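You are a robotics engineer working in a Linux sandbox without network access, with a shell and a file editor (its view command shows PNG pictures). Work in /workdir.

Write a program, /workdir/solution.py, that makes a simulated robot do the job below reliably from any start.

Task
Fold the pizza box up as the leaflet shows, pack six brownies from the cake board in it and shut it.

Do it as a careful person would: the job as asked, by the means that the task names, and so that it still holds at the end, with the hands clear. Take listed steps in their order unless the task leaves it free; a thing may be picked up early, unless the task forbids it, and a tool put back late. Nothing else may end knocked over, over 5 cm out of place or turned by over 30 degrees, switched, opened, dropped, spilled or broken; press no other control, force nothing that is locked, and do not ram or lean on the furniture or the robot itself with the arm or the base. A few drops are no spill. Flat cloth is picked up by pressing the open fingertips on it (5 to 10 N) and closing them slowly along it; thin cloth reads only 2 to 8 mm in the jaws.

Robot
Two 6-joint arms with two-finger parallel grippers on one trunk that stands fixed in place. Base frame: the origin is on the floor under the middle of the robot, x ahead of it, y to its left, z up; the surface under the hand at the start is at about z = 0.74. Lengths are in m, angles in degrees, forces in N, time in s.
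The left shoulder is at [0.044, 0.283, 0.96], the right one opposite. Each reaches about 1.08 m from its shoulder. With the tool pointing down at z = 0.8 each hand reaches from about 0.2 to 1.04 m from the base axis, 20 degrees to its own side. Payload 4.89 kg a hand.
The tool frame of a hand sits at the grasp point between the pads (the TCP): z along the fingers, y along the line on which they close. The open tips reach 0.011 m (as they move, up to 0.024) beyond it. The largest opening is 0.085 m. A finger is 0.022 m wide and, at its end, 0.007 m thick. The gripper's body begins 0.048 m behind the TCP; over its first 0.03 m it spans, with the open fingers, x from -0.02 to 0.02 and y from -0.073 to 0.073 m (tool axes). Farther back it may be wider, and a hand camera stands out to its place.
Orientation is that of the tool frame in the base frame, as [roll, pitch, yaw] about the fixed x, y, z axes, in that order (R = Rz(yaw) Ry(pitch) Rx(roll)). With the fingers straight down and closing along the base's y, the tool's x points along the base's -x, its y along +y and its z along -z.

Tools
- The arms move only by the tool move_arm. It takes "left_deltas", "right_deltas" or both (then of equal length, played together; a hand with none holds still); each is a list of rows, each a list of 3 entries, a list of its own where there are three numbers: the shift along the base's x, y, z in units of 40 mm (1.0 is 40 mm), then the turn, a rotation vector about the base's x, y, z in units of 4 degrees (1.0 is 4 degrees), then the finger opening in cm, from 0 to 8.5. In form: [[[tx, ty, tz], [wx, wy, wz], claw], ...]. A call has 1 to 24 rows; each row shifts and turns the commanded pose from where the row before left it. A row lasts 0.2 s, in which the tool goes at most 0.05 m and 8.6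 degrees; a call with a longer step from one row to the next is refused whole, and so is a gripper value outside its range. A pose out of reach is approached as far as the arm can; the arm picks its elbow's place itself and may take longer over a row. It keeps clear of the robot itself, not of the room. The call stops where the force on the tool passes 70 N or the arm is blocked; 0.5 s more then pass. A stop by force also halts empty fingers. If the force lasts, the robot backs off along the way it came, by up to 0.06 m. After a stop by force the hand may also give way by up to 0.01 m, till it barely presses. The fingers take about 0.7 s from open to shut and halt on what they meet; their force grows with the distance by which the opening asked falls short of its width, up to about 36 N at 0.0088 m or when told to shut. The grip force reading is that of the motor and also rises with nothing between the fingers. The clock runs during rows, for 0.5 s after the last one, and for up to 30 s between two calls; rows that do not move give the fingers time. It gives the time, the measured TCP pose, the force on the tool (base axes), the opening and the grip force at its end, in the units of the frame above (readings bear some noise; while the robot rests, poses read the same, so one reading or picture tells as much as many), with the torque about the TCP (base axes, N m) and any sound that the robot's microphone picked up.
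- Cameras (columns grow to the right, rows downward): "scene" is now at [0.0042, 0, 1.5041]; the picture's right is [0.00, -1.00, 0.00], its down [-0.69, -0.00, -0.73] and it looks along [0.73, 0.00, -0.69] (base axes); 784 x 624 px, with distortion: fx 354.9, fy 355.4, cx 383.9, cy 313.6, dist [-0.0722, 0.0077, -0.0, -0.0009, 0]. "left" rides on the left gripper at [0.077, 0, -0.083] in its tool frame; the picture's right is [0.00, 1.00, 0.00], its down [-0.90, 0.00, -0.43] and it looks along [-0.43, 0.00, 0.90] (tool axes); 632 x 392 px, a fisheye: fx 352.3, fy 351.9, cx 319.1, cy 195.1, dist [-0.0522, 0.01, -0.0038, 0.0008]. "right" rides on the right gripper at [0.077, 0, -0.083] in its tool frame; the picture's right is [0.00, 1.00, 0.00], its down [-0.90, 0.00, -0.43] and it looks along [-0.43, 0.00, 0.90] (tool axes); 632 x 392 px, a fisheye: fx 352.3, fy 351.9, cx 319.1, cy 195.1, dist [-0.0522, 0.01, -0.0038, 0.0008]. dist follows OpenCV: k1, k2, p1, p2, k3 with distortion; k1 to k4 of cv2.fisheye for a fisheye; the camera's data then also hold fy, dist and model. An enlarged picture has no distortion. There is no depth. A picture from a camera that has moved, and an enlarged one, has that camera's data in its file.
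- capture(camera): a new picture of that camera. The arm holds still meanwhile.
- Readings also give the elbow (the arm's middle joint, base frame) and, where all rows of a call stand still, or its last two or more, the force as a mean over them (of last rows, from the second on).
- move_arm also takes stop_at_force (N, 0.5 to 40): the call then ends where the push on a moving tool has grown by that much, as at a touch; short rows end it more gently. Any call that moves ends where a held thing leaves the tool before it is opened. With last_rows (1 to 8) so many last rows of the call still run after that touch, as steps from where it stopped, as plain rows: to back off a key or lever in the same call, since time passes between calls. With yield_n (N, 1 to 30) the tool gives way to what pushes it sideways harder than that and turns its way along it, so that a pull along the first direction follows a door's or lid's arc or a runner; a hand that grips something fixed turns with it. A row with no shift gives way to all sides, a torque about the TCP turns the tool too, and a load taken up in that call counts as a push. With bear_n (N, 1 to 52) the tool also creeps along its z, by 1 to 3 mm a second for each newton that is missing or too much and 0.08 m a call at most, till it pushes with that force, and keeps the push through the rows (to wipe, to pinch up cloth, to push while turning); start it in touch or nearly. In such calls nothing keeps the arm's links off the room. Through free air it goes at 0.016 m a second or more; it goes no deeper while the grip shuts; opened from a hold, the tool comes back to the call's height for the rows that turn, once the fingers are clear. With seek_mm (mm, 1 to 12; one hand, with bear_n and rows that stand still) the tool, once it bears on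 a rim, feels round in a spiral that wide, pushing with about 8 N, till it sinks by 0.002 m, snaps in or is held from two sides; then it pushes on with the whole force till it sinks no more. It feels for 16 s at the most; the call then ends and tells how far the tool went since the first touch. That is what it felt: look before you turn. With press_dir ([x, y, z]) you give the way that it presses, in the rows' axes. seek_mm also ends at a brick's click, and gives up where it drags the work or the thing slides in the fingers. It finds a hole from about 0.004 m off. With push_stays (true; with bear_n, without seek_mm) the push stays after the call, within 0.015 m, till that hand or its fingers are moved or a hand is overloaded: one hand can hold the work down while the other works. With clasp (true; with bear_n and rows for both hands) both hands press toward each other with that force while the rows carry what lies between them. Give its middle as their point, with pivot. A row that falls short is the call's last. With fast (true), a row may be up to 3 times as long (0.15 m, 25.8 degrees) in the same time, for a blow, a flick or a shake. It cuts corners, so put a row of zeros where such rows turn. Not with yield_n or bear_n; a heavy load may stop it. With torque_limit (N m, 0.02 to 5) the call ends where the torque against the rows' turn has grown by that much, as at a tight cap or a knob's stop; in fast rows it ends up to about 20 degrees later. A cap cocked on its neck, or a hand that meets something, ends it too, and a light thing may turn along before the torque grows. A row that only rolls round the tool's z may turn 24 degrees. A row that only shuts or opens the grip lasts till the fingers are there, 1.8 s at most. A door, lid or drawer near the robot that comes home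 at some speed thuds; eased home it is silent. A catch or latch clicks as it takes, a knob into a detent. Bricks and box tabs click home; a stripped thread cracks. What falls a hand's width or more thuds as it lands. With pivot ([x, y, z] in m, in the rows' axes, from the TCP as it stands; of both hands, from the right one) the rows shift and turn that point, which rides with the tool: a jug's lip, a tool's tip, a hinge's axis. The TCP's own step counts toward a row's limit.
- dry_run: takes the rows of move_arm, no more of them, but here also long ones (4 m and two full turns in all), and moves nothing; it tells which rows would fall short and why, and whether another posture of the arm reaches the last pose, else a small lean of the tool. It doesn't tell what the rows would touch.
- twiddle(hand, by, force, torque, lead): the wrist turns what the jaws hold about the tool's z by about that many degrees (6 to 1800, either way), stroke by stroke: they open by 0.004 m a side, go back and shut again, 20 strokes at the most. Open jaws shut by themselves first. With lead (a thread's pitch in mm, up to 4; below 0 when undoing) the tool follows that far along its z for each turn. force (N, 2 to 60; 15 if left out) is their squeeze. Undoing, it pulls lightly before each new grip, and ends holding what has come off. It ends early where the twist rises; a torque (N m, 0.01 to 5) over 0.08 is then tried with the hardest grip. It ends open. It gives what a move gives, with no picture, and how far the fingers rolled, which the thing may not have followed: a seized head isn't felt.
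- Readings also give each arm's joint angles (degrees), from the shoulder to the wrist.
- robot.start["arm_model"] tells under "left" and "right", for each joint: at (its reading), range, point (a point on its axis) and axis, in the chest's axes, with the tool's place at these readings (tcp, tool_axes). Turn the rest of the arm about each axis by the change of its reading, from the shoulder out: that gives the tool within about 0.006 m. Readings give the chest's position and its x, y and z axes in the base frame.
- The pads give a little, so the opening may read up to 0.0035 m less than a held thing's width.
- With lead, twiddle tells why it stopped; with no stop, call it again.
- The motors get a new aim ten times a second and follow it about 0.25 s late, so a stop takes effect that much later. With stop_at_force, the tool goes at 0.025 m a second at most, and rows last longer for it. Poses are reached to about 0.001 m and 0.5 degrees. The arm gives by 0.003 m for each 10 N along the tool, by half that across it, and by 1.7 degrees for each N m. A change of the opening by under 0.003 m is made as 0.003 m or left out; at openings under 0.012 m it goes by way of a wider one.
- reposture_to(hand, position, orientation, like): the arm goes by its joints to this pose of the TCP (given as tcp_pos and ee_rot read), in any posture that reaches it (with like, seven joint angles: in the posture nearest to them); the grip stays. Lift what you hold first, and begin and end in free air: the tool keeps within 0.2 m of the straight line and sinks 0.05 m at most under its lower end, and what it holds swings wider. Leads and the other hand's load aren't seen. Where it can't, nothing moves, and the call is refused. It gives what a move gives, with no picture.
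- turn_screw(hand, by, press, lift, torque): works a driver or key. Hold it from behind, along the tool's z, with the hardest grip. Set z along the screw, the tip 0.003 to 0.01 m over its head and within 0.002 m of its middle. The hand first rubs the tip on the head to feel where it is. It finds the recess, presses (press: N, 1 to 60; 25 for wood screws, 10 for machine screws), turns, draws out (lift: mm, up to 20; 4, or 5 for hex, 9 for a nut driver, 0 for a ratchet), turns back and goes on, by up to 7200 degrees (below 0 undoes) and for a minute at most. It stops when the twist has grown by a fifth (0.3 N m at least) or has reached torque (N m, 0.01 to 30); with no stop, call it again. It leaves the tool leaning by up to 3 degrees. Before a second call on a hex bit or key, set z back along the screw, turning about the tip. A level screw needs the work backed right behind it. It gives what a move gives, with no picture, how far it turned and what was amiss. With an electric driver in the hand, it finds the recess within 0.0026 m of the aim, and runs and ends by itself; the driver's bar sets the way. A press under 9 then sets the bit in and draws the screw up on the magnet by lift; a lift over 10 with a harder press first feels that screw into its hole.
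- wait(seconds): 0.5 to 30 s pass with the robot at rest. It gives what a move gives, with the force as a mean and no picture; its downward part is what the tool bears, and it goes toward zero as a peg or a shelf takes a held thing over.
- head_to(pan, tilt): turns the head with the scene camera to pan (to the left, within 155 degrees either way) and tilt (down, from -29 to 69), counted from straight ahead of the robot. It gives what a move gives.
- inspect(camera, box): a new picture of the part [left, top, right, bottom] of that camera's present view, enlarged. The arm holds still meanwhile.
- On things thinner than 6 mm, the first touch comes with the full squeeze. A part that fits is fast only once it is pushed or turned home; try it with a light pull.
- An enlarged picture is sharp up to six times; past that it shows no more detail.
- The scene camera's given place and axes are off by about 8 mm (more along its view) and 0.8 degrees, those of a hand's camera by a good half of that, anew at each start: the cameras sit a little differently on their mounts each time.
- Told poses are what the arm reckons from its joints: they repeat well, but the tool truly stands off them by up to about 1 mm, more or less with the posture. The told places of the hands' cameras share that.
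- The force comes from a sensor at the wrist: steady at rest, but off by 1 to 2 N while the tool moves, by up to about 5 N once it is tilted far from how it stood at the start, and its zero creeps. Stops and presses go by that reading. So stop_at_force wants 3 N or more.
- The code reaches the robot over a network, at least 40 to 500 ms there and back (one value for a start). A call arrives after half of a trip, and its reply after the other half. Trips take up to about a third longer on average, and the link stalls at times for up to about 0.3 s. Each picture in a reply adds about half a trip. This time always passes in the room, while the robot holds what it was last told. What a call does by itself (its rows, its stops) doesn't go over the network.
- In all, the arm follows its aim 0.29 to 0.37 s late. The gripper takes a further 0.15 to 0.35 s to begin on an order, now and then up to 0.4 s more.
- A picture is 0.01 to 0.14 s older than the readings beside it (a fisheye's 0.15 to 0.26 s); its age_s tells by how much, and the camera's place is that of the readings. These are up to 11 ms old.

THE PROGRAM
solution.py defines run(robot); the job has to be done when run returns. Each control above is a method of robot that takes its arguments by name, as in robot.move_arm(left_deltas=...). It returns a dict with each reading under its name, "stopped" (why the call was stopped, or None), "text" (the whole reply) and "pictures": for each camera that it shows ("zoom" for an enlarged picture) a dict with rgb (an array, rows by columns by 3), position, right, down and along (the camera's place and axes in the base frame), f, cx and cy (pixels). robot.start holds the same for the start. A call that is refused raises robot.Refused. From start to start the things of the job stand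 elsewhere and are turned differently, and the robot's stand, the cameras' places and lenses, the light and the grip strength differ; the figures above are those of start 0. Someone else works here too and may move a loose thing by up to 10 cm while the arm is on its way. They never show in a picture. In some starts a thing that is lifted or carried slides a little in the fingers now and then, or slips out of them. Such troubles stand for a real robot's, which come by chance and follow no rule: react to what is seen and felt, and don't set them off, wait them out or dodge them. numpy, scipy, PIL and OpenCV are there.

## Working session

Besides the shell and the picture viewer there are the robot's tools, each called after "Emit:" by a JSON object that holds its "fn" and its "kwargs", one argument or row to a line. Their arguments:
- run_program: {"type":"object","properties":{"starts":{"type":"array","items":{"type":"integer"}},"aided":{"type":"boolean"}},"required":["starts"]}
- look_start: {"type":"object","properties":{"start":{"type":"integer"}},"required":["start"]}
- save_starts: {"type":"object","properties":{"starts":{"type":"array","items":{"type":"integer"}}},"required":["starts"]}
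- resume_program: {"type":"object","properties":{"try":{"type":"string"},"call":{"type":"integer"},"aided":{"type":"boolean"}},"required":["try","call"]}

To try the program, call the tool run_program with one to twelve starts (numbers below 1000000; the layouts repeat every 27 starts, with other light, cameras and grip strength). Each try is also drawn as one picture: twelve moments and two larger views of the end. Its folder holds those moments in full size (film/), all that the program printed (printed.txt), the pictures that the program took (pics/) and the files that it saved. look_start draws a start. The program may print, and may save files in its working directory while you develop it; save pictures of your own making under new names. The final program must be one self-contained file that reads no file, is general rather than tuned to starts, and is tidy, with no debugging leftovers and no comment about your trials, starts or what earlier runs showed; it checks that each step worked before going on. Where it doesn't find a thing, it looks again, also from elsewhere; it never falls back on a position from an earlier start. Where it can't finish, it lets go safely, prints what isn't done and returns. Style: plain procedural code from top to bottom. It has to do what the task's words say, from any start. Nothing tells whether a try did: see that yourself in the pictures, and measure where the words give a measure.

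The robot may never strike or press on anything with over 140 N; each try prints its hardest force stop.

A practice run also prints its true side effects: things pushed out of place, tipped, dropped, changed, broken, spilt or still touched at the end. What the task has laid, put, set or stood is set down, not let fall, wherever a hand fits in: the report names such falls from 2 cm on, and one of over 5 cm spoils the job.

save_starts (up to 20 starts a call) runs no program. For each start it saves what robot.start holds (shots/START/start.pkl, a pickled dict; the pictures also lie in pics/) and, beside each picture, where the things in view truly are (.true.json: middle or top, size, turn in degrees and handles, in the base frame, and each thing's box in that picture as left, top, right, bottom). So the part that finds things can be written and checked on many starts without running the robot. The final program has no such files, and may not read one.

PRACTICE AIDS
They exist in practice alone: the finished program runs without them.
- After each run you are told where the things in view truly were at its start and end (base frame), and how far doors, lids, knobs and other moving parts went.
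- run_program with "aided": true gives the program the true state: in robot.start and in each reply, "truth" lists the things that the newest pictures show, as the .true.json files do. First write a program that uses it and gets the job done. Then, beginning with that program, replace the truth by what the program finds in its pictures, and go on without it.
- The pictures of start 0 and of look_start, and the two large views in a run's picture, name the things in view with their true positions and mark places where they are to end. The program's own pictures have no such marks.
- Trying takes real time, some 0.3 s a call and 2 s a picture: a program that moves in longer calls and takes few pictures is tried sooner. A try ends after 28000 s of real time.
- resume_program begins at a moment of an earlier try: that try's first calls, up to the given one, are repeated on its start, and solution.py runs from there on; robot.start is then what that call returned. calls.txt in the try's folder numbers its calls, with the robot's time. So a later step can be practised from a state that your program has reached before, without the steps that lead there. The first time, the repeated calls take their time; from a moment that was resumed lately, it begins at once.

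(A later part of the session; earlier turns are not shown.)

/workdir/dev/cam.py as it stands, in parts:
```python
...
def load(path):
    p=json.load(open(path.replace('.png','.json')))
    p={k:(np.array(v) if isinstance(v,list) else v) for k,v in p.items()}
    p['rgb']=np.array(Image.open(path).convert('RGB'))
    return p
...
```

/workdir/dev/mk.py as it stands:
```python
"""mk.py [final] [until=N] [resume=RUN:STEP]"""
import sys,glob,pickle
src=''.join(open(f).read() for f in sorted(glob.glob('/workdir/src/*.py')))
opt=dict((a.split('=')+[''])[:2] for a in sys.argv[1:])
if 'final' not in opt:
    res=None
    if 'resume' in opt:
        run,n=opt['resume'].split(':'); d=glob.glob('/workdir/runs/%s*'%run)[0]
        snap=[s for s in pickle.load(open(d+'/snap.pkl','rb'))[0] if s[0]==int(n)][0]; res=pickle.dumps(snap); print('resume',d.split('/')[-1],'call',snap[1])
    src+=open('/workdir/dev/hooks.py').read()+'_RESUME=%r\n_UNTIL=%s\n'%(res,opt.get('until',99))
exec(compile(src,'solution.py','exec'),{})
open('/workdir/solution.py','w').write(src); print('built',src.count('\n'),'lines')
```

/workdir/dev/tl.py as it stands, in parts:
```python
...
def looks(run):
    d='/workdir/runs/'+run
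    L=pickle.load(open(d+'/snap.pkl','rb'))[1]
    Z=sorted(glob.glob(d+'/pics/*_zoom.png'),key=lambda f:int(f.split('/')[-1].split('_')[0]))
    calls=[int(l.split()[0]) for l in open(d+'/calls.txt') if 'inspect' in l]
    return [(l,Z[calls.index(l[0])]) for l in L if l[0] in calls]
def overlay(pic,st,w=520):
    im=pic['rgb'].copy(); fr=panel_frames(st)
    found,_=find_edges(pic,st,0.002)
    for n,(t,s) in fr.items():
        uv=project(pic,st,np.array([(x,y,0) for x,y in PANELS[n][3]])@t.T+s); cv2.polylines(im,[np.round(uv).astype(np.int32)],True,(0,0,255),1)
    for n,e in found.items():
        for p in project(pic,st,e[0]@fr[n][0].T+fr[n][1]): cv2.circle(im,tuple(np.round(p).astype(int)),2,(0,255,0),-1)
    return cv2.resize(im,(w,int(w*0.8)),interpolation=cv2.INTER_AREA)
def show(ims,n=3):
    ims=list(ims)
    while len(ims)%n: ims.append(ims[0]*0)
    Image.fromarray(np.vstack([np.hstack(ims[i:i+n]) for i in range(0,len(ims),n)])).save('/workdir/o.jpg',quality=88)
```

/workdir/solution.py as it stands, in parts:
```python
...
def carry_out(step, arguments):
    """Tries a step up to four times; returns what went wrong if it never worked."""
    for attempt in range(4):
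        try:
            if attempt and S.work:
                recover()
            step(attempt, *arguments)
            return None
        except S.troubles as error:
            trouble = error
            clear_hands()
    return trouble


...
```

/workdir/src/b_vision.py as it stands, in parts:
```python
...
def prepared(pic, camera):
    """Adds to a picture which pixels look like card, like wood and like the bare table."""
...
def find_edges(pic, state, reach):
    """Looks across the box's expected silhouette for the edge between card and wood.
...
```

Emit:
{"fn": "run_program", "kwargs": {
  "starts": [47,48,49,50,51,52,53,43]
}}

```text
start 47: the program ran to its end; ended at 873 s after 477 calls; force stops 0; side effects: none; picture: runs/056_start47/film.png
truly, at the start (base frame, m): pizza box middle [0.763, 0.224, 0.741], turned 30.0 degrees; brownie middle [0.677, -0.117, 0.76], turned -92.0 degrees; pizza box inside top [0.763, 0.225, 0.742], turned 30.0 degrees; brownie middle [0.757, -0.118, 0.76], turned -91.0 degrees; brownie middle [0.837, -0.118, 0.76], turned -91.0 degrees; brownie middle [0.838, -0.04, 0.76], turned -87.0 degrees; brownie middle [0.758, -0.04, 0.76], turned -91.0 degrees; brownie middle [0.678, -0.039, 0.76], turned -87.0 degrees; pizza box left back ear middle [0.602, 0.26, 0.741], turned to 0.0 degrees (shut 90.0, open 0.0); pizza box left lid wing middle [0.555, 0.362, 0.741], turned to 0.0 degrees (shut 90.0, open 0.0); pizza box left side middle [0.657, 0.163, 0.741], turned to 0.0 degrees (shut 90.0, open 0.0); pizza box back wall middle [0.708, 0.321, 0.741], turned to -0.0 degrees (shut 90.0, open 0.0); pizza box lid middle [0.654, 0.415, 0.741], turned to -0.0 degrees (shut 90.0, open 0.0);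 pizza box left front ear middle [0.713, 0.066, 0.741], turned to -0.0 degrees (shut 90.0, open 0.0); pizza box lid flap middle [0.603, 0.504, 0.741], turned to 0.0 degrees (shut 90.0, open 0.0); folded teal t-shirt middle [0.735, -0.3, 0.771], turned -89.0 degrees
truly, at the end (base frame, m): pizza box middle [0.703, 0.108, 0.741], turned 0.0 degrees; brownie middle [0.735, 0.161, 0.752], turned -90.0 degrees; pizza box inside top [0.703, 0.11, 0.742], turned 0.0 degrees; brownie middle [0.669, 0.163, 0.752], turned -90.0 degrees; brownie middle [0.736, 0.114, 0.752], turned -89.0 degrees; brownie middle [0.669, 0.114, 0.752], turned -90.0 degrees; brownie middle [0.736, 0.065, 0.752], turned -89.0 degrees; brownie middle [0.669, 0.066, 0.752], turned -90.0 degrees; folded teal t-shirt middle [0.735, -0.3, 0.771], turned -89.0 degrees; folded teal t-shirt middle [0.745, -0.296, 0.75], turned -91.0 degrees
truly, parts that move: pizza box left back ear turns from 90 (shut) to 0 (open) degrees: 0 at the start, -74.3 to 172 on the way, 90.6 at the end; pizza box left lid wing turns from 90 (shut) to 0 (open) degrees: 0 at the start, 0 to 109.1 on the way, 88 at the end; pizza box left side turns from 90 (shut) to 0 (open) degrees: 0 at the start, 0 to 161.2 on the way, 89.4 at the end; pizza box back wall turns from 90 (shut) to 0 (open) degrees: -0 at the start, -0.6 to 90.5 on the way, 90.5 at the end; pizza box lid turns from 90 (shut) to 0 (open) degrees: -0 at the start, -0 to 92 on the way, 92 at the end; pizza box left front ear turns from 90 (shut) to 0 (open) degrees: -0 at the start, -74.3 to 157.2 on the way, 89.6 at the end; pizza box lid flap turns from 90 (shut) to 0 (open) degrees: 0 at the start, -0.5 to 123.9 on the way, 88.3 at the end; pizza box right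 lid wing turns from 90 (shut) to 0 (open) degrees: 0 at the start, 0 to 109.7 on the way, 88 at the end
The box is folded, packed with six brownies and shut.

start 48: the program ran to its end; ended at 838 s after 478 calls; force stops 0; side effects: none; picture: runs/056_start48/film.png
truly, at the start (base frame, m): pizza box middle [0.819, 0.272, 0.741], turned 29.0 degrees; brownie middle [0.788, -0.006, 0.76], turned -86.0 degrees; pizza box inside top [0.818, 0.274, 0.742], turned 29.0 degrees; brownie middle [0.628, -0.006, 0.76], turned -86.0 degrees; brownie middle [0.629, -0.084, 0.76], turned -92.0 degrees; brownie middle [0.709, -0.084, 0.76], turned -91.0 degrees; brownie middle [0.708, -0.006, 0.76], turned -90.0 degrees; brownie middle [0.789, -0.084, 0.76], turned -90.0 degrees; pizza box left back ear middle [0.658, 0.31, 0.741], turned to 0.0 degrees (shut 90.0, open 0.0); pizza box left side middle [0.712, 0.212, 0.741], turned to 0.0 degrees (shut 90.0, open 0.0); folded teal t-shirt middle [0.735, -0.249, 0.771], turned -89.0 degrees; pizza box back wall middle [0.764, 0.37, 0.741], turned to -0.0 degrees (shut 90.0, open 0.0); folded teal t-shirt middle [0.745, -0.245, 0.75], turned -91.0 degrees; pizza box left lid wing middle [0.611, 0.412, 0.741], turned to 0.0 degrees (shut 90.0, open 0.0); cake board middle [0.709, -0.045, 0.745], turned -90.0 degrees; pizza box left front ear middle [0.767, 0.115, 0.741], turned to -0.0 degrees (shut 90.0, open 0.0)
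truly, at the end (base frame, m): pizza box middle [0.702, 0.137, 0.741], turned 0.0 degrees; brownie middle [0.733, 0.192, 0.752], turned -90.0 degrees; pizza box inside top [0.702, 0.138, 0.742], turned 0.0 degrees; brownie middle [0.667, 0.191, 0.752], turned -90.0 degrees; brownie middle [0.734, 0.142, 0.752], turned -87.0 degrees; brownie middle [0.668, 0.143, 0.752], turned -90.0 degrees; brownie middle [0.734, 0.097, 0.752], turned -90.0 degrees; brownie middle [0.667, 0.095, 0.752], turned -89.0 degrees; folded teal t-shirt middle [0.735, -0.249, 0.771], turned -89.0 degrees; folded teal t-shirt middle [0.745, -0.245, 0.75], turned -91.0 degrees; pizza box left back ear middle [0.633, 0.219, 0.768], turned to 89.7 degrees (shut 90.0, open 0.0)
truly, parts that move: pizza box left back ear turns from 90 (shut) to 0 (open) degrees: 0 at the start, -77.1 to 172 on the way, 89.7 at the end; pizza box left side turns from 90 (shut) to 0 (open) degrees: 0 at the start, 0 to 161.8 on the way, 89.4 at the end; pizza box back wall turns from 90 (shut) to 0 (open) degrees: -0 at the start, -0.1 to 90.5 on the way, 90.5 at the end; pizza box left lid wing turns from 90 (shut) to 0 (open) degrees: 0 at the start, 0 to 109.2 on the way, 88 at the end; pizza box left front ear turns from 90 (shut) to 0 (open) degrees: -0 at the start, -76.7 to 157.9 on the way, 89.6 at the end; pizza box lid flap turns from 90 (shut) to 0 (open) degrees: 0 at the start, -0.7 to 124.8 on the way, 88.1 at the end; pizza box lid turns from 90 (shut) to 0 (open) degrees: 0 at the start, -3.4 to 92.1 on the way, 92.1 at the end; pizza box right lid wing turns from 90 (shut) to 0 (open) degrees: 0 at the start, 0 to 110.4 on the way, 88 at the end
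The box is folded, packed with six brownies and shut.

start 49: the program ran to its end; ended at 923 s after 468 calls; force stops 0; side effects: none; picture: runs/056_start49/film.png
truly, at the start (base frame, m): pizza box middle [0.731, 0.206, 0.741], turned -11.0 degrees; brownie middle [0.647, -0.065, 0.76], turned -87.0 degrees; pizza box inside top [0.731, 0.207, 0.742], turned -11.0 degrees; brownie middle [0.726, -0.143, 0.76], turned -91.0 degrees; brownie middle [0.646, -0.143, 0.76], turned -92.0 degrees; brownie middle [0.806, -0.144, 0.76], turned -91.0 degrees; brownie middle [0.807, -0.066, 0.76], turned -87.0 degrees; brownie middle [0.727, -0.065, 0.76], turned -91.0 degrees; folded teal t-shirt middle [0.735, -0.349, 0.771], turned -89.0 degrees; pizza box left front ear middle [0.589, 0.12, 0.741], turned to -0.0 degrees (shut 90.0, open 0.0); pizza box left side middle [0.611, 0.23, 0.741], turned to 0.0 degrees (shut 90.0, open 0.0); folded teal t-shirt middle [0.745, -0.345, 0.75], turned -91.0 degrees; pizza box front wall middle [0.709, 0.096, 0.741], turned to -0.0 degrees (shut 90.0, open 0.0); pizza box wall top middle [0.703, 0.068, 0.741], turned to -0.0 degrees (shut 90.0, open 0.0); pizza box left back ear middle [0.633, 0.339, 0.741], turned to 0.0 degrees (shut 90.0, open 0.0); pizza box inner wall middle [0.698, 0.04, 0.741], turned to -0.0 degrees (shut 90.0, open 0.0)
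truly, at the end (base frame, m): pizza box middle [0.703, 0.086, 0.741], turned 0.0 degrees; brownie middle [0.735, 0.139, 0.752], turned -90.0 degrees; pizza box inside top [0.703, 0.087, 0.742], turned 0.0 degrees; brownie middle [0.669, 0.138, 0.752], turned -90.0 degrees; brownie middle [0.736, 0.089, 0.752], turned -90.0 degrees; brownie middle [0.67, 0.089, 0.752], turned -89.0 degrees; brownie middle [0.736, 0.041, 0.752], turned -90.0 degrees; brownie middle [0.67, 0.041, 0.752], turned -90.0 degrees; folded teal t-shirt middle [0.735, -0.349, 0.771], turned -89.0 degrees; folded teal t-shirt middle [0.745, -0.345, 0.75], turned -91.0 degrees
truly, parts that move: pizza box left front ear turns from 90 (shut) to 0 (open) degrees: -0 at the start, -75.9 to 157.2 on the way, 89.6 at the end; pizza box left side turns from 90 (shut) to 0 (open) degrees: 0 at the start, 0 to 161.5 on the way, 89.3 at the end; pizza box front wall turns from 90 (shut) to 0 (open) degrees: -0 at the start, -4 to 90.6 on the way, 89.5 at the end; pizza box wall top turns from 90 (shut) to 0 (open) degrees: -0 at the start, -0.1 to 90.6 on the way, 84.9 at the end; pizza box left back ear turns from 90 (shut) to 0 (open) degrees: 0 at the start, -75.9 to 172 on the way, 91.1 at the end; pizza box inner wall turns from 90 (shut) to 0 (open) degrees: -0 at the start, -0 to 123.5 on the way, 94.2 at the end; pizza box left lid wing turns from 90 (shut) to 0 (open) degrees: 0 at the start, -0.1 to 109.2 on the way, 88 at the end; pizza box lid flap turns from 90 (shut) to 0 (open) degrees: 0 at the start, -0.7 to 124.7 on the way, 88.1 at the end
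The box is folded, packed with six brownies and shut.

start 50: the program ran to its end; ended at 936 s after 528 calls; force stops 0; side effects: none; picture: runs/056_start50/film.png
truly, at the start (base frame, m): pizza box middle [0.834, 0.172, 0.741], turned 20.0 degrees; brownie middle [0.69, -0.239, 0.76], turned -92.0 degrees; pizza box inside top [0.833, 0.173, 0.742], turned 20.0 degrees; brownie middle [0.77, -0.239, 0.76], turned -91.0 degrees; brownie middle [0.85, -0.161, 0.76], turned -86.0 degrees; brownie middle [0.85, -0.239, 0.76], turned -90.0 degrees; brownie middle [0.69, -0.161, 0.76], turned -86.0 degrees; brownie middle [0.77, -0.161, 0.76], turned -90.0 degrees; folded teal t-shirt middle [0.785, -0.399, 0.771], turned -89.0 degrees; folded teal t-shirt middle [0.795, -0.395, 0.75], turned -91.0 degrees; cake board middle [0.77, -0.2, 0.745], turned -90.0 degrees; pizza box left back ear middle [0.68, 0.235, 0.741], turned to 0.0 degrees (shut 90.0, open 0.0); pizza box left lid wing middle [0.651, 0.343, 0.741], turned to 0.0 degrees (shut 90.0, open 0.0); pizza box back wall middle [0.795, 0.277, 0.741], turned to -0.0 degrees (shut 90.0, open 0.0); pizza box lid middle [0.758, 0.378, 0.741], turned to 0.0 degrees (shut 90.0, open 0.0); pizza box left side middle [0.718, 0.13, 0.741], turned to 0.0 degrees (shut 90.0, open 0.0)
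truly, at the end (base frame, m): pizza box middle [0.725, -0.014, 0.741], turned 0.0 degrees; pizza box inside top [0.725, -0.012, 0.742], turned 0.0 degrees; folded teal t-shirt middle [0.785, -0.399, 0.771], turned -89.0 degrees; folded teal t-shirt middle [0.795, -0.395, 0.75], turned -91.0 degrees
truly, parts that move: pizza box left back ear turns from 90 (shut) to 0 (open) degrees: 0 at the start, -74.6 to 172 on the way, 90.3 at the end; pizza box left lid wing turns from 90 (shut) to 0 (open) degrees: 0 at the start, 0 to 109.8 on the way, 88 at the end; pizza box back wall turns from 90 (shut) to 0 (open) degrees: -0 at the start, -0.6 to 90.5 on the way, 90.3 at the end; pizza box lid turns from 90 (shut) to 0 (open) degrees: 0 at the start, -0.3 to 92.2 on the way, 92.2 at the end; pizza box left side turns from 90 (shut) to 0 (open) degrees: 0 at the start, -0.1 to 161.2 on the way, 89.4 at the end; pizza box lid flap turns from 90 (shut) to 0 (open) degrees: 0 at the start, 0 to 125.2 on the way, 88.1 at the end; pizza box left front ear turns from 90 (shut) to 0 (open) degrees: -0 at the start, -74.7 to 158.3 on the way, 89.6 at the end; pizza box front wall turns from 90 (shut) to 0 (open) degrees: -0 at the start, -1.8 to 90.6 on the way, 89.5 at the end
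The box is folded, packed with six brownies and shut.

start 51: the program ran to its end; ended at 867 s after 475 calls; force stops 0; side effects: none; picture: runs/056_start51/film.png
truly, at the start (base frame, m): pizza box middle [0.811, 0.153, 0.741], turned -6.0 degrees; brownie middle [0.69, -0.146, 0.76], turned -83.0 degrees; pizza box inside top [0.811, 0.154, 0.742], turned -6.0 degrees; brownie middle [0.77, -0.141, 0.76], turned -87.0 degrees; brownie middle [0.695, -0.224, 0.76], turned -88.0 degrees; brownie middle [0.775, -0.219, 0.76], turned -87.0 degrees; brownie middle [0.855, -0.214, 0.76], turned -87.0 degrees; brownie middle [0.85, -0.136, 0.76], turned -83.0 degrees; folded teal t-shirt middle [0.785, -0.399, 0.771], turned -89.0 degrees; folded teal t-shirt middle [0.795, -0.395, 0.75], turned -91.0 degrees; pizza box left back ear middle [0.702, 0.277, 0.741], turned to 0.0 degrees (shut 90.0, open 0.0); pizza box left side middle [0.689, 0.166, 0.741], turned to 0.0 degrees (shut 90.0, open 0.0); cake board middle [0.772, -0.18, 0.745], turned -87.0 degrees; pizza box left lid wing middle [0.723, 0.387, 0.741], turned to 0.0 degrees (shut 90.0, open 0.0); pizza box left front ear middle [0.677, 0.055, 0.741], turned to -0.0 degrees (shut 90.0, open 0.0); pizza box back wall middle [0.823, 0.264, 0.741], turned to -0.0 degrees (shut 90.0, open 0.0)
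truly, at the end (base frame, m): pizza box middle [0.725, 0.011, 0.741], turned 0.0 degrees; pizza box inside top [0.724, 0.012, 0.742], turned 0.0 degrees; brownie middle [0.757, 0.016, 0.752], turned -90.0 degrees; brownie middle [0.757, -0.032, 0.752], turned -90.0 degrees; folded teal t-shirt middle [0.785, -0.399, 0.771], turned -89.0 degrees; folded teal t-shirt middle [0.795, -0.395, 0.75], turned -91.0 degrees
truly, parts that move: pizza box left back ear turns from 90 (shut) to 0 (open) degrees: 0 at the start, -75.7 to 172 on the way, 90.4 at the end; pizza box left side turns from 90 (shut) to 0 (open) degrees: 0 at the start, 0 to 161.4 on the way, 89.4 at the end; pizza box left lid wing turns from 90 (shut) to 0 (open) degrees: 0 at the start, 0 to 109.1 on the way, 88 at the end; pizza box left front ear turns from 90 (shut) to 0 (open) degrees: -0 at the start, -75.8 to 157.4 on the way, 89.6 at the end; pizza box back wall turns from 90 (shut) to 0 (open) degrees: -0 at the start, -1.5 to 90.5 on the way, 90.4 at the end; pizza box lid flap turns from 90 (shut) to 0 (open) degrees: 0 at the start, -0.1 to 124.8 on the way, 88.3 at the end; pizza box front wall turns from 90 (shut) to 0 (open) degrees: -0 at the start, -0.9 to 90.6 on the way, 89.5 at the end; pizza box wall top turns from 90 (shut) to 0 (open) degrees: -0 at the start, -0.1 to 90.9 on the way, 84.5 at the end
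The box is folded, packed with six brownies and shut.

start 52: the program ran to its end; ended at 815 s after 473 calls; force stops 0; side effects: none; picture: runs/056_start52/film.png
truly, at the start (base frame, m): pizza box middle [0.786, 0.216, 0.741], turned -21.0 degrees; brownie middle [0.624, -0.093, 0.76], turned -84.0 degrees; pizza box inside top [0.786, 0.217, 0.742], turned -21.0 degrees; brownie middle [0.704, -0.089, 0.76], turned -88.0 degrees; brownie middle [0.707, -0.167, 0.76], turned -88.0 degrees; brownie middle [0.787, -0.164, 0.76], turned -88.0 degrees; brownie middle [0.784, -0.086, 0.76], turned -84.0 degrees; brownie middle [0.627, -0.171, 0.76], turned -90.0 degrees; pizza box left side middle [0.671, 0.261, 0.741], turned to 0.0 degrees (shut 90.0, open 0.0); pizza box left front ear middle [0.631, 0.156, 0.741], turned to -0.0 degrees (shut 90.0, open 0.0); cake board middle [0.705, -0.128, 0.745], turned -88.0 degrees; pizza box left back ear middle [0.712, 0.364, 0.741], turned to 0.0 degrees (shut 90.0, open 0.0); folded teal t-shirt middle [0.735, -0.35, 0.771], turned -89.0 degrees; folded teal t-shirt middle [0.745, -0.346, 0.75], turned -91.0 degrees; pizza box front wall middle [0.745, 0.112, 0.741], turned to -0.0 degrees (shut 90.0, open 0.0); pizza box wall top middle [0.735, 0.085, 0.741], turned to -0.0 degrees (shut 90.0, open 0.0)
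truly, at the end (base frame, m): pizza box middle [0.701, 0.063, 0.741], turned 0.0 degrees; brownie middle [0.735, 0.117, 0.752], turned -90.0 degrees; pizza box inside top [0.701, 0.064, 0.742], turned 0.0 degrees; brownie middle [0.667, 0.116, 0.752], turned -90.0 degrees; brownie middle [0.733, 0.068, 0.752], turned -90.0 degrees; brownie middle [0.666, 0.067, 0.752], turned -90.0 degrees; brownie middle [0.733, 0.02, 0.752], turned -90.0 degrees; brownie middle [0.668, 0.019, 0.752], turned -90.0 degrees; folded teal t-shirt middle [0.735, -0.35, 0.771], turned -89.0 degrees; folded teal t-shirt middle [0.745, -0.346, 0.75], turned -91.0 degrees
truly, parts that move: pizza box left side turns from 90 (shut) to 0 (open) degrees: 0 at the start, 0 to 161.1 on the way, 89.4 at the end; pizza box left front ear turns from 90 (shut) to 0 (open) degrees: -0 at the start, -74.2 to 157.3 on the way, 89.6 at the end; pizza box left back ear turns from 90 (shut) to 0 (open) degrees: 0 at the start, -74.2 to 172 on the way, 90.1 at the end; pizza box front wall turns from 90 (shut) to 0 (open) degrees: -0 at the start, -0.7 to 90.6 on the way, 89.5 at the end; pizza box wall top turns from 90 (shut) to 0 (open) degrees: -0 at the start, -0.1 to 91.1 on the way, 85.8 at the end; pizza box left lid wing turns from 90 (shut) to 0 (open) degrees: 0 at the start, 0 to 109.6 on the way, 88 at the end; pizza box inner wall turns from 90 (shut) to 0 (open) degrees: -0 at the start, -0 to 119.1 on the way, 93.4 at the end; pizza box right front ear turns from 90 (shut) to 0 (open) degrees: -0 at the start, -70.8 to 156.1 on the way, 89.6 at the end
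The box is folded, packed with six brownies and shut.

start 53: the program ran to its end; ended at 1006 s after 476 calls; force stops 0; side effects: none; picture: runs/056_start53/film.png
truly, at the start (base frame, m): pizza box middle [0.799, 0.249, 0.741], turned 10.0 degrees; brownie middle [0.7, -0.125, 0.76], turned -91.0 degrees; pizza box inside top [0.799, 0.251, 0.742], turned 10.0 degrees; brownie middle [0.62, -0.125, 0.76], turned -92.0 degrees; brownie middle [0.62, -0.047, 0.76], turned -86.0 degrees; brownie middle [0.78, -0.125, 0.76], turned -90.0 degrees; brownie middle [0.78, -0.047, 0.76], turned -86.0 degrees; brownie middle [0.7, -0.047, 0.76], turned -90.0 degrees; folded teal t-shirt middle [0.735, -0.3, 0.771], turned -89.0 degrees; pizza box left back ear middle [0.659, 0.337, 0.741], turned to 0.0 degrees (shut 90.0, open 0.0); pizza box left lid wing middle [0.649, 0.449, 0.741], turned to 0.0 degrees (shut 90.0, open 0.0); folded teal t-shirt middle [0.745, -0.296, 0.75], turned -91.0 degrees; pizza box left side middle [0.678, 0.228, 0.741], turned to 0.0 degrees (shut 90.0, open 0.0); pizza box back wall middle [0.779, 0.36, 0.741], turned to -0.0 degrees (shut 90.0, open 0.0); cake board middle [0.7, -0.086, 0.745], turned -90.0 degrees; pizza box lid middle [0.76, 0.465, 0.741], turned to 0.0 degrees (shut 90.0, open 0.0)
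truly, at the end (base frame, m): pizza box middle [0.703, 0.1, 0.741], turned 0.0 degrees; brownie middle [0.735, 0.153, 0.752], turned -88.0 degrees; pizza box inside top [0.703, 0.101, 0.742], turned 0.0 degrees; brownie middle [0.669, 0.153, 0.752], turned -90.0 degrees; brownie middle [0.735, 0.104, 0.752], turned -88.0 degrees; brownie middle [0.668, 0.104, 0.752], turned -90.0 degrees; brownie middle [0.735, 0.056, 0.752], turned -90.0 degrees; brownie middle [0.669, 0.058, 0.752], turned -90.0 degrees; folded teal t-shirt middle [0.735, -0.3, 0.771], turned -89.0 degrees; folded teal t-shirt middle [0.745, -0.296, 0.75], turned -91.0 degrees
truly, parts that move: pizza box left back ear turns from 90 (shut) to 0 (open) degrees: 0 at the start, -73.9 to 172 on the way, 91.8 at the end; pizza box left lid wing turns from 90 (shut) to 0 (open) degrees: 0 at the start, 0 to 109.2 on the way, 88 at the end; pizza box left side turns from 90 (shut) to 0 (open) degrees: 0 at the start, 0 to 161 on the way, 89.5 at the end; pizza box back wall turns from 90 (shut) to 0 (open) degrees: -0 at the start, -0.5 to 90.5 on the way, 90.1 at the end; pizza box lid turns from 90 (shut) to 0 (open) degrees: 0 at the start, -0.6 to 92.3 on the way, 92.3 at the end; pizza box lid flap turns from 90 (shut) to 0 (open) degrees: 0 at the start, -0.6 to 125.1 on the way, 87.9 at the end; pizza box right lid wing turns from 90 (shut) to 0 (open) degrees: 0 at the start, 0 to 110.3 on the way, 88 at the end; pizza box left front ear turns from 90 (shut) to 0 (open) degrees: -0 at the start, -73.9 to 158.4 on the way, 89.6 at the end
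The box is folded, packed with six brownies and shut.

start 43: the program ran to its end; ended at 538 s after 316 calls; force stops 0; side effects: none; picture: runs/056_start43/film.png
truly, at the start (base frame, m): pizza box middle [0.794, 0.219, 0.741], turned -14.0 degrees; brownie middle [0.806, -0.036, 0.76], turned -98.0 degrees; pizza box inside top [0.795, 0.22, 0.742], turned -14.0 degrees; brownie middle [0.795, -0.114, 0.76], turned -98.0 degrees; brownie middle [0.885, -0.047, 0.76], turned -94.0 degrees; brownie middle [0.716, -0.103, 0.76], turned -99.0 degrees; brownie middle [0.875, -0.124, 0.76], turned -98.0 degrees; brownie middle [0.727, -0.026, 0.76], turned -94.0 degrees; pizza box left front ear middle [0.649, 0.138, 0.741], turned to -0.0 degrees (shut 90.0, open 0.0); pizza box left side middle [0.675, 0.247, 0.741], turned to -0.0 degrees (shut 90.0, open 0.0); folded teal t-shirt middle [0.835, -0.3, 0.771], turned -89.0 degrees; pizza box left back ear middle [0.701, 0.355, 0.741], turned to 0.0 degrees (shut 90.0, open 0.0); folded teal t-shirt middle [0.845, -0.296, 0.75], turned -91.0 degrees; cake board middle [0.801, -0.075, 0.745], turned -98.0 degrees; pizza box front wall middle [0.768, 0.11, 0.741], turned to -0.0 degrees (shut 90.0, open 0.0); pizza box wall top middle [0.761, 0.081, 0.741], turned to -0.0 degrees (shut 90.0, open 0.0)
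truly, at the end (base frame, m): pizza box middle [0.678, 0.236, 0.741], turned -23.0 degrees; brownie middle [0.806, -0.036, 0.76], turned -98.0 degrees; pizza box inside top [0.678, 0.237, 0.743], turned -23.0 degrees; brownie middle [0.795, -0.114, 0.76], turned -98.0 degrees; brownie middle [0.885, -0.047, 0.76], turned -94.0 degrees; brownie middle [0.716, -0.103, 0.76], turned -99.0 degrees; brownie middle [0.875, -0.124, 0.76], turned -98.0 degrees; brownie middle [0.727, -0.026, 0.76], turned -94.0 degrees; pizza box left lid wing middle [0.66, 0.485, 0.742], turned to -0.1 degrees (shut 90.0, open 0.0); pizza box left back ear middle [0.645, 0.345, 0.771], turned to 80.0 degrees (shut 90.0, open 0.0); pizza box lid middle [0.763, 0.438, 0.742], turned to 0.3 degrees (shut 90.0, open 0.0); pizza box left side middle [0.585, 0.275, 0.767], turned to 81.3 degrees (shut 90.0, open 0.0); pizza box lid flap middle [0.803, 0.533, 0.743], turned to -1.6 degrees (shut 90.0, open 0.0); pizza box back wall middle [0.721, 0.339, 0.742], turned to 0.0 degrees (shut 90.0, open 0.0); pizza box right back ear middle [0.78, 0.288, 0.774], turned to 80.1 degrees (shut 90.0, open 0.0); folded teal t-shirt middle [0.835, -0.3, 0.771], turned -89.0 degrees
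truly, parts that move: pizza box left front ear turns from 90 (shut) to 0 (open) degrees: -0 at the start, -76.7 to 157.5 on the way, 79.6 at the end; pizza box left side turns from 90 (shut) to 0 (open) degrees: -0 at the start, -1.2 to 161.8 on the way, 81.3 at the end; pizza box left back ear turns from 90 (shut) to 0 (open) degrees: 0 at the start, -76.7 to 158.4 on the way, 80 at the end; pizza box front wall turns from 90 (shut) to 0 (open) degrees: -0 at the start, -1.4 to 2.7 on the way, 0.3 at the end; pizza box wall top turns from 90 (shut) to 0 (open) degrees: -0 at the start, -0.5 to 0.3 on the way, -0.2 at the end; pizza box left lid wing turns from 90 (shut) to 0 (open) degrees: 0 at the start, -0.1 to 0 on the way, -0.1 at the end; pizza box lid turns from 90 (shut) to 0 (open) degrees: 0 at the start, 0 to 0.8 on the way, 0.3 at the end; pizza box lid flap turns from 90 (shut) to 0 (open) degrees: 0 at the start, -1.8 to 0 on the way, -1.6 at the end
Stopped because the flat box does not follow the fingers. Not done: raising the front wall, creasing the inner wall, rolling the front wall over, tucking in the back ears, raising the lid, folding in the wings, folding in the flap, bringing the box to the board, packing the brownies, tucking in the wings, shutting the lid.
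```

```bash
cd /workdir; W=170 ./g 056 '^FAIL|NOMATCH|Error'; grep -E '^STEP' runs/056_start43/log.txt | cut -c1-90
```

```text
== runs/056_start43
 LOOK 151 lift_front:882/hover NOMATCH box? q0 | true 
 LOOK 152 lift_front:882/hover NOMATCH box? q0 | true 
FAIL 10 lift_front () 0 call 152 the box is not to be seen | box?
 LOOK 167 recover:1366/slide_blank NOMATCH box? q0 | true 
 LOOK 177 recover:1366/slide_blank NOMATCH box? q0 | true 
FAIL recover 186 Slipped('something slipped in the fingers') | box?
 LOOK 199 recover:1366/slide_blank NOMATCH box? q0 | true 
 LOOK 209 recover:1366/slide_blank NOMATCH box? q0 | true 
 LOOK 219 recover:1366/slide_blank NOMATCH box? q0 | true 
 LOOK 229 recover:1366/slide_blank NOMATCH box? q0 | true 
 LOOK 239 recover:1366/slide_blank NOMATCH box? q0 | true 
 LOOK 249 recover:1366/slide_blank NOMATCH box? q0 | true 
FAIL recover 250 Failed('the flat box does not follow the fingers') | box?
 LOOK 263 recover:1366/slide_blank NOMATCH box? q0 | true 
 LOOK 273 recover:1366/slide_blank NOMATCH box? q0 | true 
 LOOK 283 recover:1366/slide_blank NOMATCH box? q0 | true 
 LOOK 293 recover:1366/slide_blank NOMATCH box? q0 | true 
 LOOK 303 recover:1366/slide_blank NOMATCH box? q0 | true 
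 LOOK 313 recover:1366/slide_blank NOMATCH box? q0 | true 
FAIL recover 314 Failed('the flat box does not follow the fingers') | box?
== runs/056_start47
 LOOK 29 place_blank:788/slide_blank NOMATCH box? q0 | true 
== runs/056_start48
 LOOK 29 place_blank:788/slide_blank NOMATCH box? q0 | true 
== runs/056_start49
== runs/056_start50
 LOOK 29 place_blank:788/slide_blank NOMATCH box? q0 | true 
FAIL 21 pack_brownie ((-0.033, 0.054, 0.045),) 0 call 351 something is in the way in the box | box?
== runs/056_start51
== runs/056_start52
== runs/056_start53
STEP 0 find_blank () call 16 t21 (0.795 0.218 -13.7) box? 
STEP 1 find_board () call 19 t21 (0.795 0.218 -13.7) box? 
STEP 2 free_blank () call 20 t21 (0.795 0.218 -13.7) box? 
STEP 3 place_blank () call 38 t52 (0.716 0.241 3.7) box? 
STEP 4 fold_side (-1,) call 66 t105 (0.721 0.242 2.8) box? 
STEP 5 fold_side (1,) call 104 t166 (0.728 0.245 2.7) box? 
STEP 6 fold_ear (-1, 1) call 121 t201 (0.719 0.242 2.7) box? 
STEP 7 fold_ear (1, 1) call 130 t225 (0.717 0.243 3.4) box? 
STEP 8 fold_ear (-1, -1) call 139 t248 (0.716 0.242 3.7) box? 
STEP 9 fold_ear (1, -1) call 148 t272 (0.714 0.243 4.6) box? 
STEP 10 lift_front () call 316 t538 (0.678 0.237 -23.2) box? 
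```

```bash
cd /workdir && grep -E ' (m|LOOK) (149|15[0-9]|16[0-9]|17[0-8]|18[0-9]) ' runs/056_start43/log.txt | sed -E 's/ +/ /g; s/\[ /[/g; s/box\?//; s/\| true//' | cut -c1-150; cat > dev/t1.py <<'E'
exec(open('/workdir/dev/tl.py').read())
ims=[]
for a in sys.argv[1:]:
    run,call=a.split(':'); call=int(call)
    l,f=[x for x in looks(run) if x[0][0]==call][0]
    pic=prepared(load(f),'scene'); st=l[4][0]
    found,ow=find_edges(pic,st,0.002); print(run,call,l[4][1],'from %.3f %.3f %.1f to %.3f %.3f %.1f'%(*[l[1][k] for k in ('x','y','yaw')],*[st[k] for k in ('x','y','yaw')]),'on_wood %.2f'%ow,sum(len(v[0]) for k,v in found.items()))
    ims.append(overlay(pic,st))
show(ims)
E
python3 dev/t1.py 056_start43:{151,152,157,167,168,178}
```

```text
 m 149 lift_front:881/rise r[-20.6 -181.2 134. ] F[0.8 0.5 -1.5] w0.0 OFF6 
 m 150 lift_front:882/hover l[-1.4 -50.7 99.5] F[0.4 0.2 0.4] w0.0 r[-114.9 -185.3 100.5] F[-0.3 0. 0. ] w0.0 
 LOOK 151 lift_front:882/hover NOMATCH  q0  
 LOOK 152 lift_front:882/hover NOMATCH  q0  
 m 153 clear_hands:1351/rise l[-1.5 -50.5 220.2] F[0.7 0. 0.3] w0.0 
 m 154 clear_hands:1351/rise r[-114.8 -185.3 220.3] F[0.1 -0.1 0.1] w0.0 
 m 155 clear_hands:1354/park l[-139.3 319.6 310.2] F[0.1 0.5 0.1] w0.0 r[-223.3 -727.4 309.3] F[-0.6 0.3 -0.1] w0.0 
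 LOOK 156 recover:1359/look_round ok  q300  
 LOOK 157 recover:1359/look_round ok  q303  
 m 158 recover:1366/slide_blank l[-0.7 111.7 79.6] F[0. 0.8 0.7] w85.1 
 LOOK 159 recover:1366/slide_blank ok  q246  
 m 160 recover:1366/slide_blank l[-1.1 112.1 79.5] F[-0.5 0.4 0.5] w85.1 
 m 161 recover:1366/slide_blank l[-0.9 112.2 39.5] F[0. 0.4 0.8] w85.1 
 m 162 recover:1366/slide_blank l[-1. 112.4 14.9] F[-0.4 -0.3 1.9] w85.1 STOP 16 (left hand): the force on the tool changed by as muc 
 m 163 recover:1366/slide_blank l[-0.7 112.6 14.4] F[-1.2 -1.4 8.6] w85.8 
 m 165 recover:1366/slide_blank l[2.1 110.7 13.9] F[2.4 0.3 6.2] w86.1 
 m 166 recover:1366/slide_blank l[-0.1 110.5 135.7] F[-0. -0.1 0.1] w85.1 OFF5 
 LOOK 167 recover:1366/slide_blank NOMATCH  q0  
 LOOK 168 recover:1366/slide_blank ok  q232  
 m 169 recover:1366/slide_blank l[-0.2 112.5 79.6] F[0.4 0.6 0.3] w85.1 
 LOOK 170 recover:1366/slide_blank ok  q215  
 m 171 recover:1366/slide_blank l[-0.5 112.2 79.7] F[0.4 0.6 0.5] w85.1 
 m 172 recover:1366/slide_blank l[-0.3 112.2 39.8] F[0.1 0.2 0.3] w85.1 
 m 173 recover:1366/slide_blank l[-0.1 112.7 14.7] F[-0.3 -0.2 2.5] w85.1 STOP 16 (left hand): the force on the tool changed by as muc 
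 m 174 recover:1366/slide_blank l[-0.1 112.4 14.2] F[-0.7 0.3 6.1] w85.8 
 m 175 recover:1366/slide_blank l[1.8 111.5 13.8] F[2.4 0.3 8.9] w86.1 
 m 176 recover:1366/slide_blank l[-0.1 112. 135.5] F[0.4 0.7 0.3] w85.1 OFF5 
 LOOK 177 recover:1366/slide_blank NOMATCH  q0  
 LOOK 178 recover:1366/slide_blank ok  q237  
 LOOK 180 recover:1366/slide_blank ok  q209  
 m 181 recover:1366/slide_blank l[0. 111.8 80.1] F[0.2 0.5 0.4] w85.1 
 m 182 recover:1366/slide_blank l[0.5 112.1 40. ] F[-0.4 0. 0.7] w85.1 
 m 183 recover:1366/slide_blank l[0. 112.2 14.9] F[-0. -0.4 2.2] w85.1 STOP 16 (left hand): the force on the tool changed by as muc 
 m 184 recover:1366/slide_blank l[0.5 112.9 14.2] F[-0.3 0.1 4.1] w85.8 
 m 185 recover:1366/slide_blank l[2. 111.1 13.4] F[2.4 -0.3 8.8] w86.8 
 m 186 recover:1366/slide_blank l[-0.2 111.1 73.3] F[0.2 -0. 0.5] w85.1 STOP 3 (left hand): the held thing left the tool; the comman 
 m 187 clear_hands:1351/rise l[-0.1 111. 220.6] F[0. 0.3 0.5] w85.1 
 m 188 clear_hands:1354/park l[-114.4 327.2 311. ] F[0.4 0.2 0.3] w85.1 r[-254.5 -713.2 309.9] F[-0. -0.1 -0.5] w0.0 
 LOOK 189 recover:1359/look_round ok  q232  
056_start43 151 0 from 0.714 0.243 4.6 to 0.701 0.237 1.6 on_wood 0.24 29
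056_start43 152 0 from 1.432 0.268 -5.4 to 1.428 0.261 -6.6 on_wood 0.03 22
056_start43 157 303 from 0.808 0.288 -43.9 to 0.808 0.288 -43.9 on_wood 0.00 341
056_start43 167 0 from 0.707 0.241 10.0 to 0.707 0.236 9.1 on_wood 0.32 13
056_start43 168 232 from 0.708 0.264 -30.0 to 0.707 0.263 -30.6 on_wood 0.00 259
056_start43 178 237 from 0.696 0.256 -27.0 to 0.693 0.256 -28.5 on_wood 0.00 260
```

View /workdir/o.jpg

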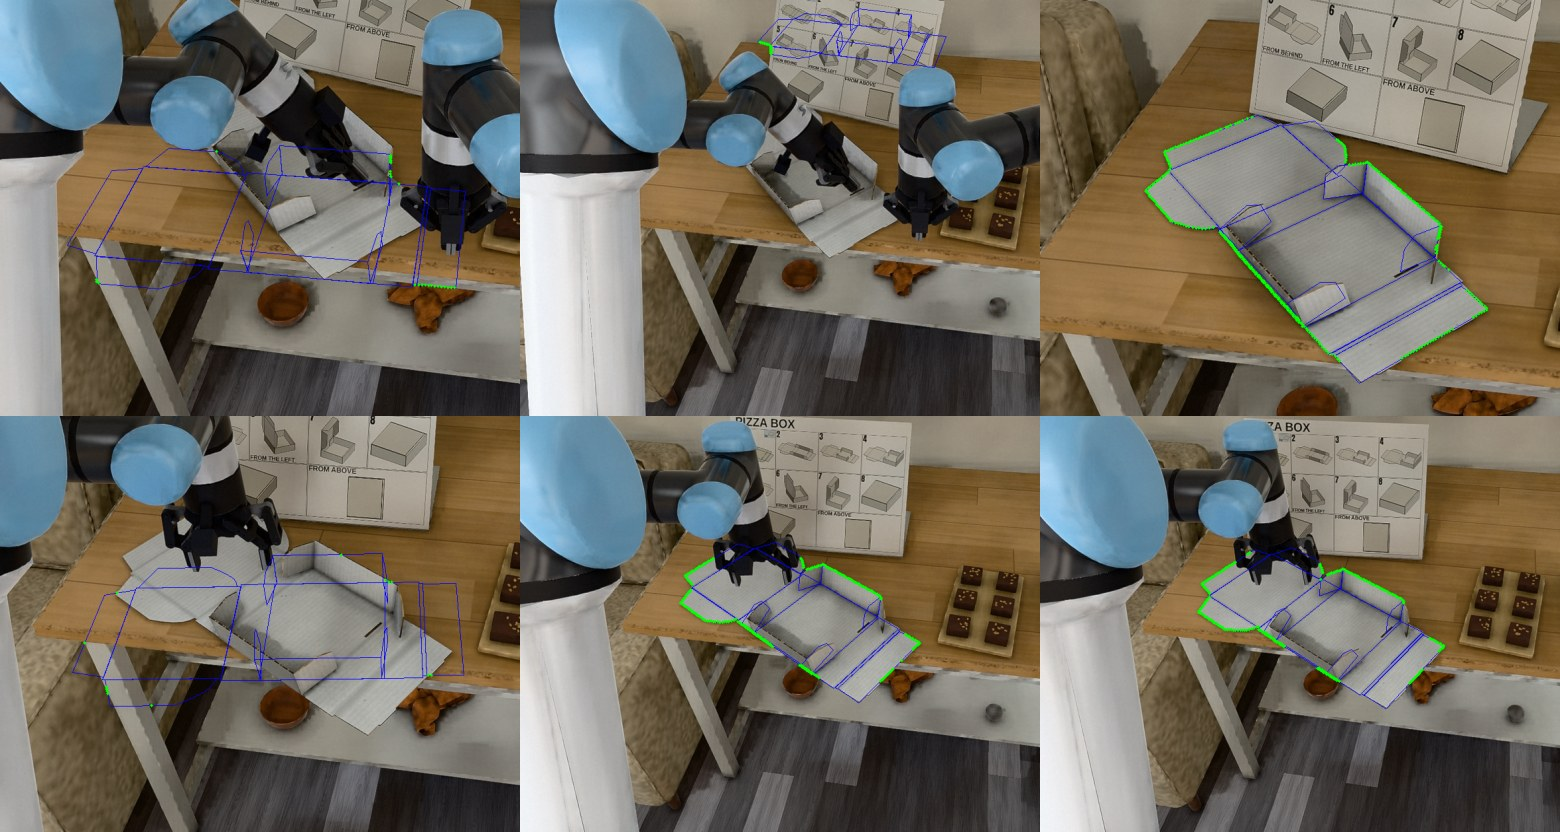

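```bash
cd /workdir && python3 dev/mk.py resume=056_start43:9 until=11 && python3 - <<'E'
s=open('/workdir/solution.py').read()
s=s.replace("for attempt in range(4):","for attempt in range(1):")
open('/workdir/solution.py','w').write(s)
E
```

```text
resume 056_start43 call 139
built 1526 lines
```

Emit:
{"fn": "resume_program", "kwargs": {
  "try": "056_start43",
  "call": 139,
  "aided": true
}}

```text
start 43: the program ran to its end; ended at 288 s after 19 calls; force stops 0; side effects: none; picture: runs/057_start43/film.png
truly, at the start (base frame, m): pizza box middle [0.794, 0.219, 0.741], turned -14.0 degrees; brownie middle [0.806, -0.036, 0.76], turned -98.0 degrees; pizza box inside top [0.795, 0.22, 0.742], turned -14.0 degrees; brownie middle [0.795, -0.114, 0.76], turned -98.0 degrees; brownie middle [0.885, -0.047, 0.76], turned -94.0 degrees; brownie middle [0.716, -0.103, 0.76], turned -99.0 degrees; brownie middle [0.875, -0.124, 0.76], turned -98.0 degrees; brownie middle [0.727, -0.026, 0.76], turned -94.0 degrees; pizza box left front ear middle [0.649, 0.138, 0.741], turned to -0.0 degrees (shut 90.0, open 0.0); pizza box left side middle [0.675, 0.247, 0.741], turned to -0.0 degrees (shut 90.0, open 0.0); folded teal t-shirt middle [0.835, -0.3, 0.771], turned -89.0 degrees; pizza box left back ear middle [0.701, 0.355, 0.741], turned to 0.0 degrees (shut 90.0, open 0.0); folded teal t-shirt middle [0.845, -0.296, 0.75], turned -91.0 degrees; cake board middle [0.801, -0.075, 0.745], turned -98.0 degrees; pizza box front wall middle [0.768, 0.11, 0.741], turned to -0.0 degrees (shut 90.0, open 0.0); pizza box wall top middle [0.761, 0.081, 0.741], turned to -0.0 degrees (shut 90.0, open 0.0)
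truly, at the end (base frame, m): pizza box middle [0.804, 0.294, 0.741], turned -45.0 degrees; brownie middle [0.806, -0.036, 0.76], turned -98.0 degrees; pizza box inside top [0.805, 0.295, 0.743], turned -45.0 degrees; brownie middle [0.795, -0.114, 0.76], turned -98.0 degrees; brownie middle [0.885, -0.047, 0.76], turned -94.0 degrees; brownie middle [0.716, -0.103, 0.76], turned -99.0 degrees; brownie middle [0.875, -0.124, 0.76], turned -98.0 degrees; brownie middle [0.727, -0.026, 0.76], turned -94.0 degrees; pizza box left side middle [0.733, 0.365, 0.767], turned to 81.4 degrees (shut 90.0, open 0.0); pizza box left back ear middle [0.815, 0.407, 0.771], turned to 80.1 degrees (shut 90.0, open 0.0); pizza box left front ear middle [0.691, 0.282, 0.771], turned to 79.8 degrees (shut 90.0, open 0.0); folded teal t-shirt middle [0.835, -0.3, 0.771], turned -89.0 degrees
truly, parts that move: pizza box left front ear turns from 90 (shut) to 0 (open) degrees: -0 at the start, -76.7 to 157.5 on the way, 79.8 at the end; pizza box left side turns from 90 (shut) to 0 (open) degrees: -0 at the start, -1.2 to 161.8 on the way, 81.4 at the end; pizza box left back ear turns from 90 (shut) to 0 (open) degrees: 0 at the start, -76.7 to 158.4 on the way, 80.1 at the end; pizza box front wall turns from 90 (shut) to 0 (open) degrees: -0 at the start, -1.4 to 2.3 on the way, 0.8 at the end; pizza box wall top turns from 90 (shut) to 0 (open) degrees: -0 at the start, -0.8 to 0.3 on the way, -0.3 at the end; pizza box left lid wing turns from 90 (shut) to 0 (open) degrees: 0 at the start, -0.1 to 0 on the way, -0.1 at the end; pizza box lid turns from 90 (shut) to 0 (open) degrees: 0 at the start, 0 to 0 on the way, 0 at the end; pizza box lid flap turns from 90 (shut) to 0 (open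) degrees: 0 at the start, 0 to 0 on the way, 0 at the end
Stopped because the box is not where it was put. Not done: raising the front wall.
```

```bash
cd /workdir && sed -E 's/ +/ /g; s/\[ /[/g' runs/057_start43/log.txt | cut -c1-200; grep -E '^ *(14[0-9]|15[0-9]) ' runs/057_start43/calls.txt | tr '\n' ';'
```

```text
 LOOK 143 fold_ear:858/look ok box(-0.8 -0.5 0.4) q114 | true lbe=82 lfe=81 ls=82 rfe=-10
 m 144 fold_ear:867/take_panel l[119.4 -126.4 116. ] F[0.1 0.2 0.2] w54.9 lfe=81 ls=82 rfe=-10 rs=78 box(-0.8 -0.5 0.4)
 m 145 fold_ear:867/take_panel l[117.1 -126.5 46.3] F[0. 0.1 0.7] w54.9 lfe=81 ls=82 rfe=-10 rs=78 box(-0.8 -0.5 0.4)
 m 146 fold_ear:867/take_panel l[117.2 -126. 46.8] F[1.8 1.8 1.8] w2.4 fw=2 lfe=81 ls=82 rfe=-24 rs=87 box(-0.8 -0.5 0.4 tilt2)
 m 148 fold_ear:869 l[79.8 -40.7 48.7] F[-1.6 0.3 4.6] w2.8 lfe=80 rbe=80 rfe=109 box(95.1 45.1 -48.6)
 m 149 fold_ear:871 l[50.4 -87.4 49.5] F[0.1 1.4 4.5] w2.4 lfe=80 rbe=80 rfe=36 box(94.0 44.1 -49.6)
 m 150 fold_ear:872/jaws l[50.3 -87.8 48.5] F[0. 0.6 0.3] w19.9 lfe=80 rbe=80 rfe=42 rs=78 box(94.0 44.1 -49.6)
 m 151 fold_ear:873 l[53.3 -87.7 138.7] F[0. 0.1 0.3] w19.9 lfe=80 rbe=80 rfe=42 rs=78 box(94.0 44.1 -49.6)
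STEP 9 fold_ear (1, -1) call 151 t274 (0.714 0.243 4.6) box(94.0 44.1 -49.6) lfe=80 rbe=80 rfe=42 rs=78
 m 152 lift_front:881/rise r[-20.5 -181.8 133.8] F[1.6 0.2 -1.3] w0.0 OFF6 lfe=80 rbe=80 rfe=42 rs=78 box(94.0 44.1 -49.6)
 m 153 lift_front:882/hover l[-1.3 -50.5 99.8] F[0.4 0.2 0.7] w0.0 r[-114.6 -183.4 101.2] F[-0. -0.5 -0.1] w0.0 lfe=80 ls=81 rbe=80 rfe=42 rs=78 box(94.0 44.1 -49.6)
 LOOK 154 lift_front:882/hover NOMATCH box(94.0 44.1 -49.6) q0 | true lfe=80 ls=81 rbe=80 rfe=42 rs=78
 LOOK 155 lift_front:882/hover ok box(-591.8 224.0 -59.2) q31 | true lfe=80 ls=81 rbe=80 rfe=42 rs=78
FAIL 10 lift_front () 0 call 155 the box is not where it was put | lfe=80 ls=81 rbe=80 rfe=42 rs=78 box(-591.8 224.0 -59.2)
 m 156 clear_hands:1351/rise l[-701.9 147.1 220.4] F[0.6 -0.1 0.5] w0.0 lfe=80 ls=81 rfe=42 rs=78 box(-591.8 224.0 -59.2)
 m 157 clear_hands:1351/rise r[-835.5 34.5 219.8] F[-0.4 -0.3 -0.1] w0.0 lfe=80 ls=81 rbe=80 rfe=42 rs=78 box(-591.8 224.0 -59.2)
 m 158 clear_hands:1354/park l[-774.7 534.9 309.6] F[0.5 -0. 0.3] w0.0 r[-1034.3 -483.6 309.7] F[-0.2 -0.1 0.1] w0.0 lbe=80 lfe=80 ls=81 box(-591.8 224.0 -59.2)
STEP 10 lift_front () call 158 t288 (1.433 0.222 14.2) box(-591.8 224.0 -59.2) lbe=80 lfe=80 ls=81
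END lbe=80 lfe=80 ls=81 rbe=80 rfe=42 rs=78 [([-671, -96, 20], 0), ([-701, -169, 20], 0), ([-597, -126, 20], 0), ([-775, -139, 20], 0), ([-626, -199, 20], 0), ([-745, -67, 20], 0)]
140 249.6 s wait;141 249.7 s capture;142 250.8 s wait;143 250.9 s inspect;144 255.1 s move_arm;145 258.6 s move_arm;146 260.4 s move_arm;147 265.9 s move_arm;148 267.0 s move_arm;149 271.4 s move_arm;150 272.7 s move_arm;151 274.0 s move_arm;152 275.5 s move_arm;153 280.1 s move_arm;154 280.2 s inspect;155 280.6 s inspect;156 282.9 s move_arm;157 284.2 s move_arm;158 287.9 s move_arm;
```

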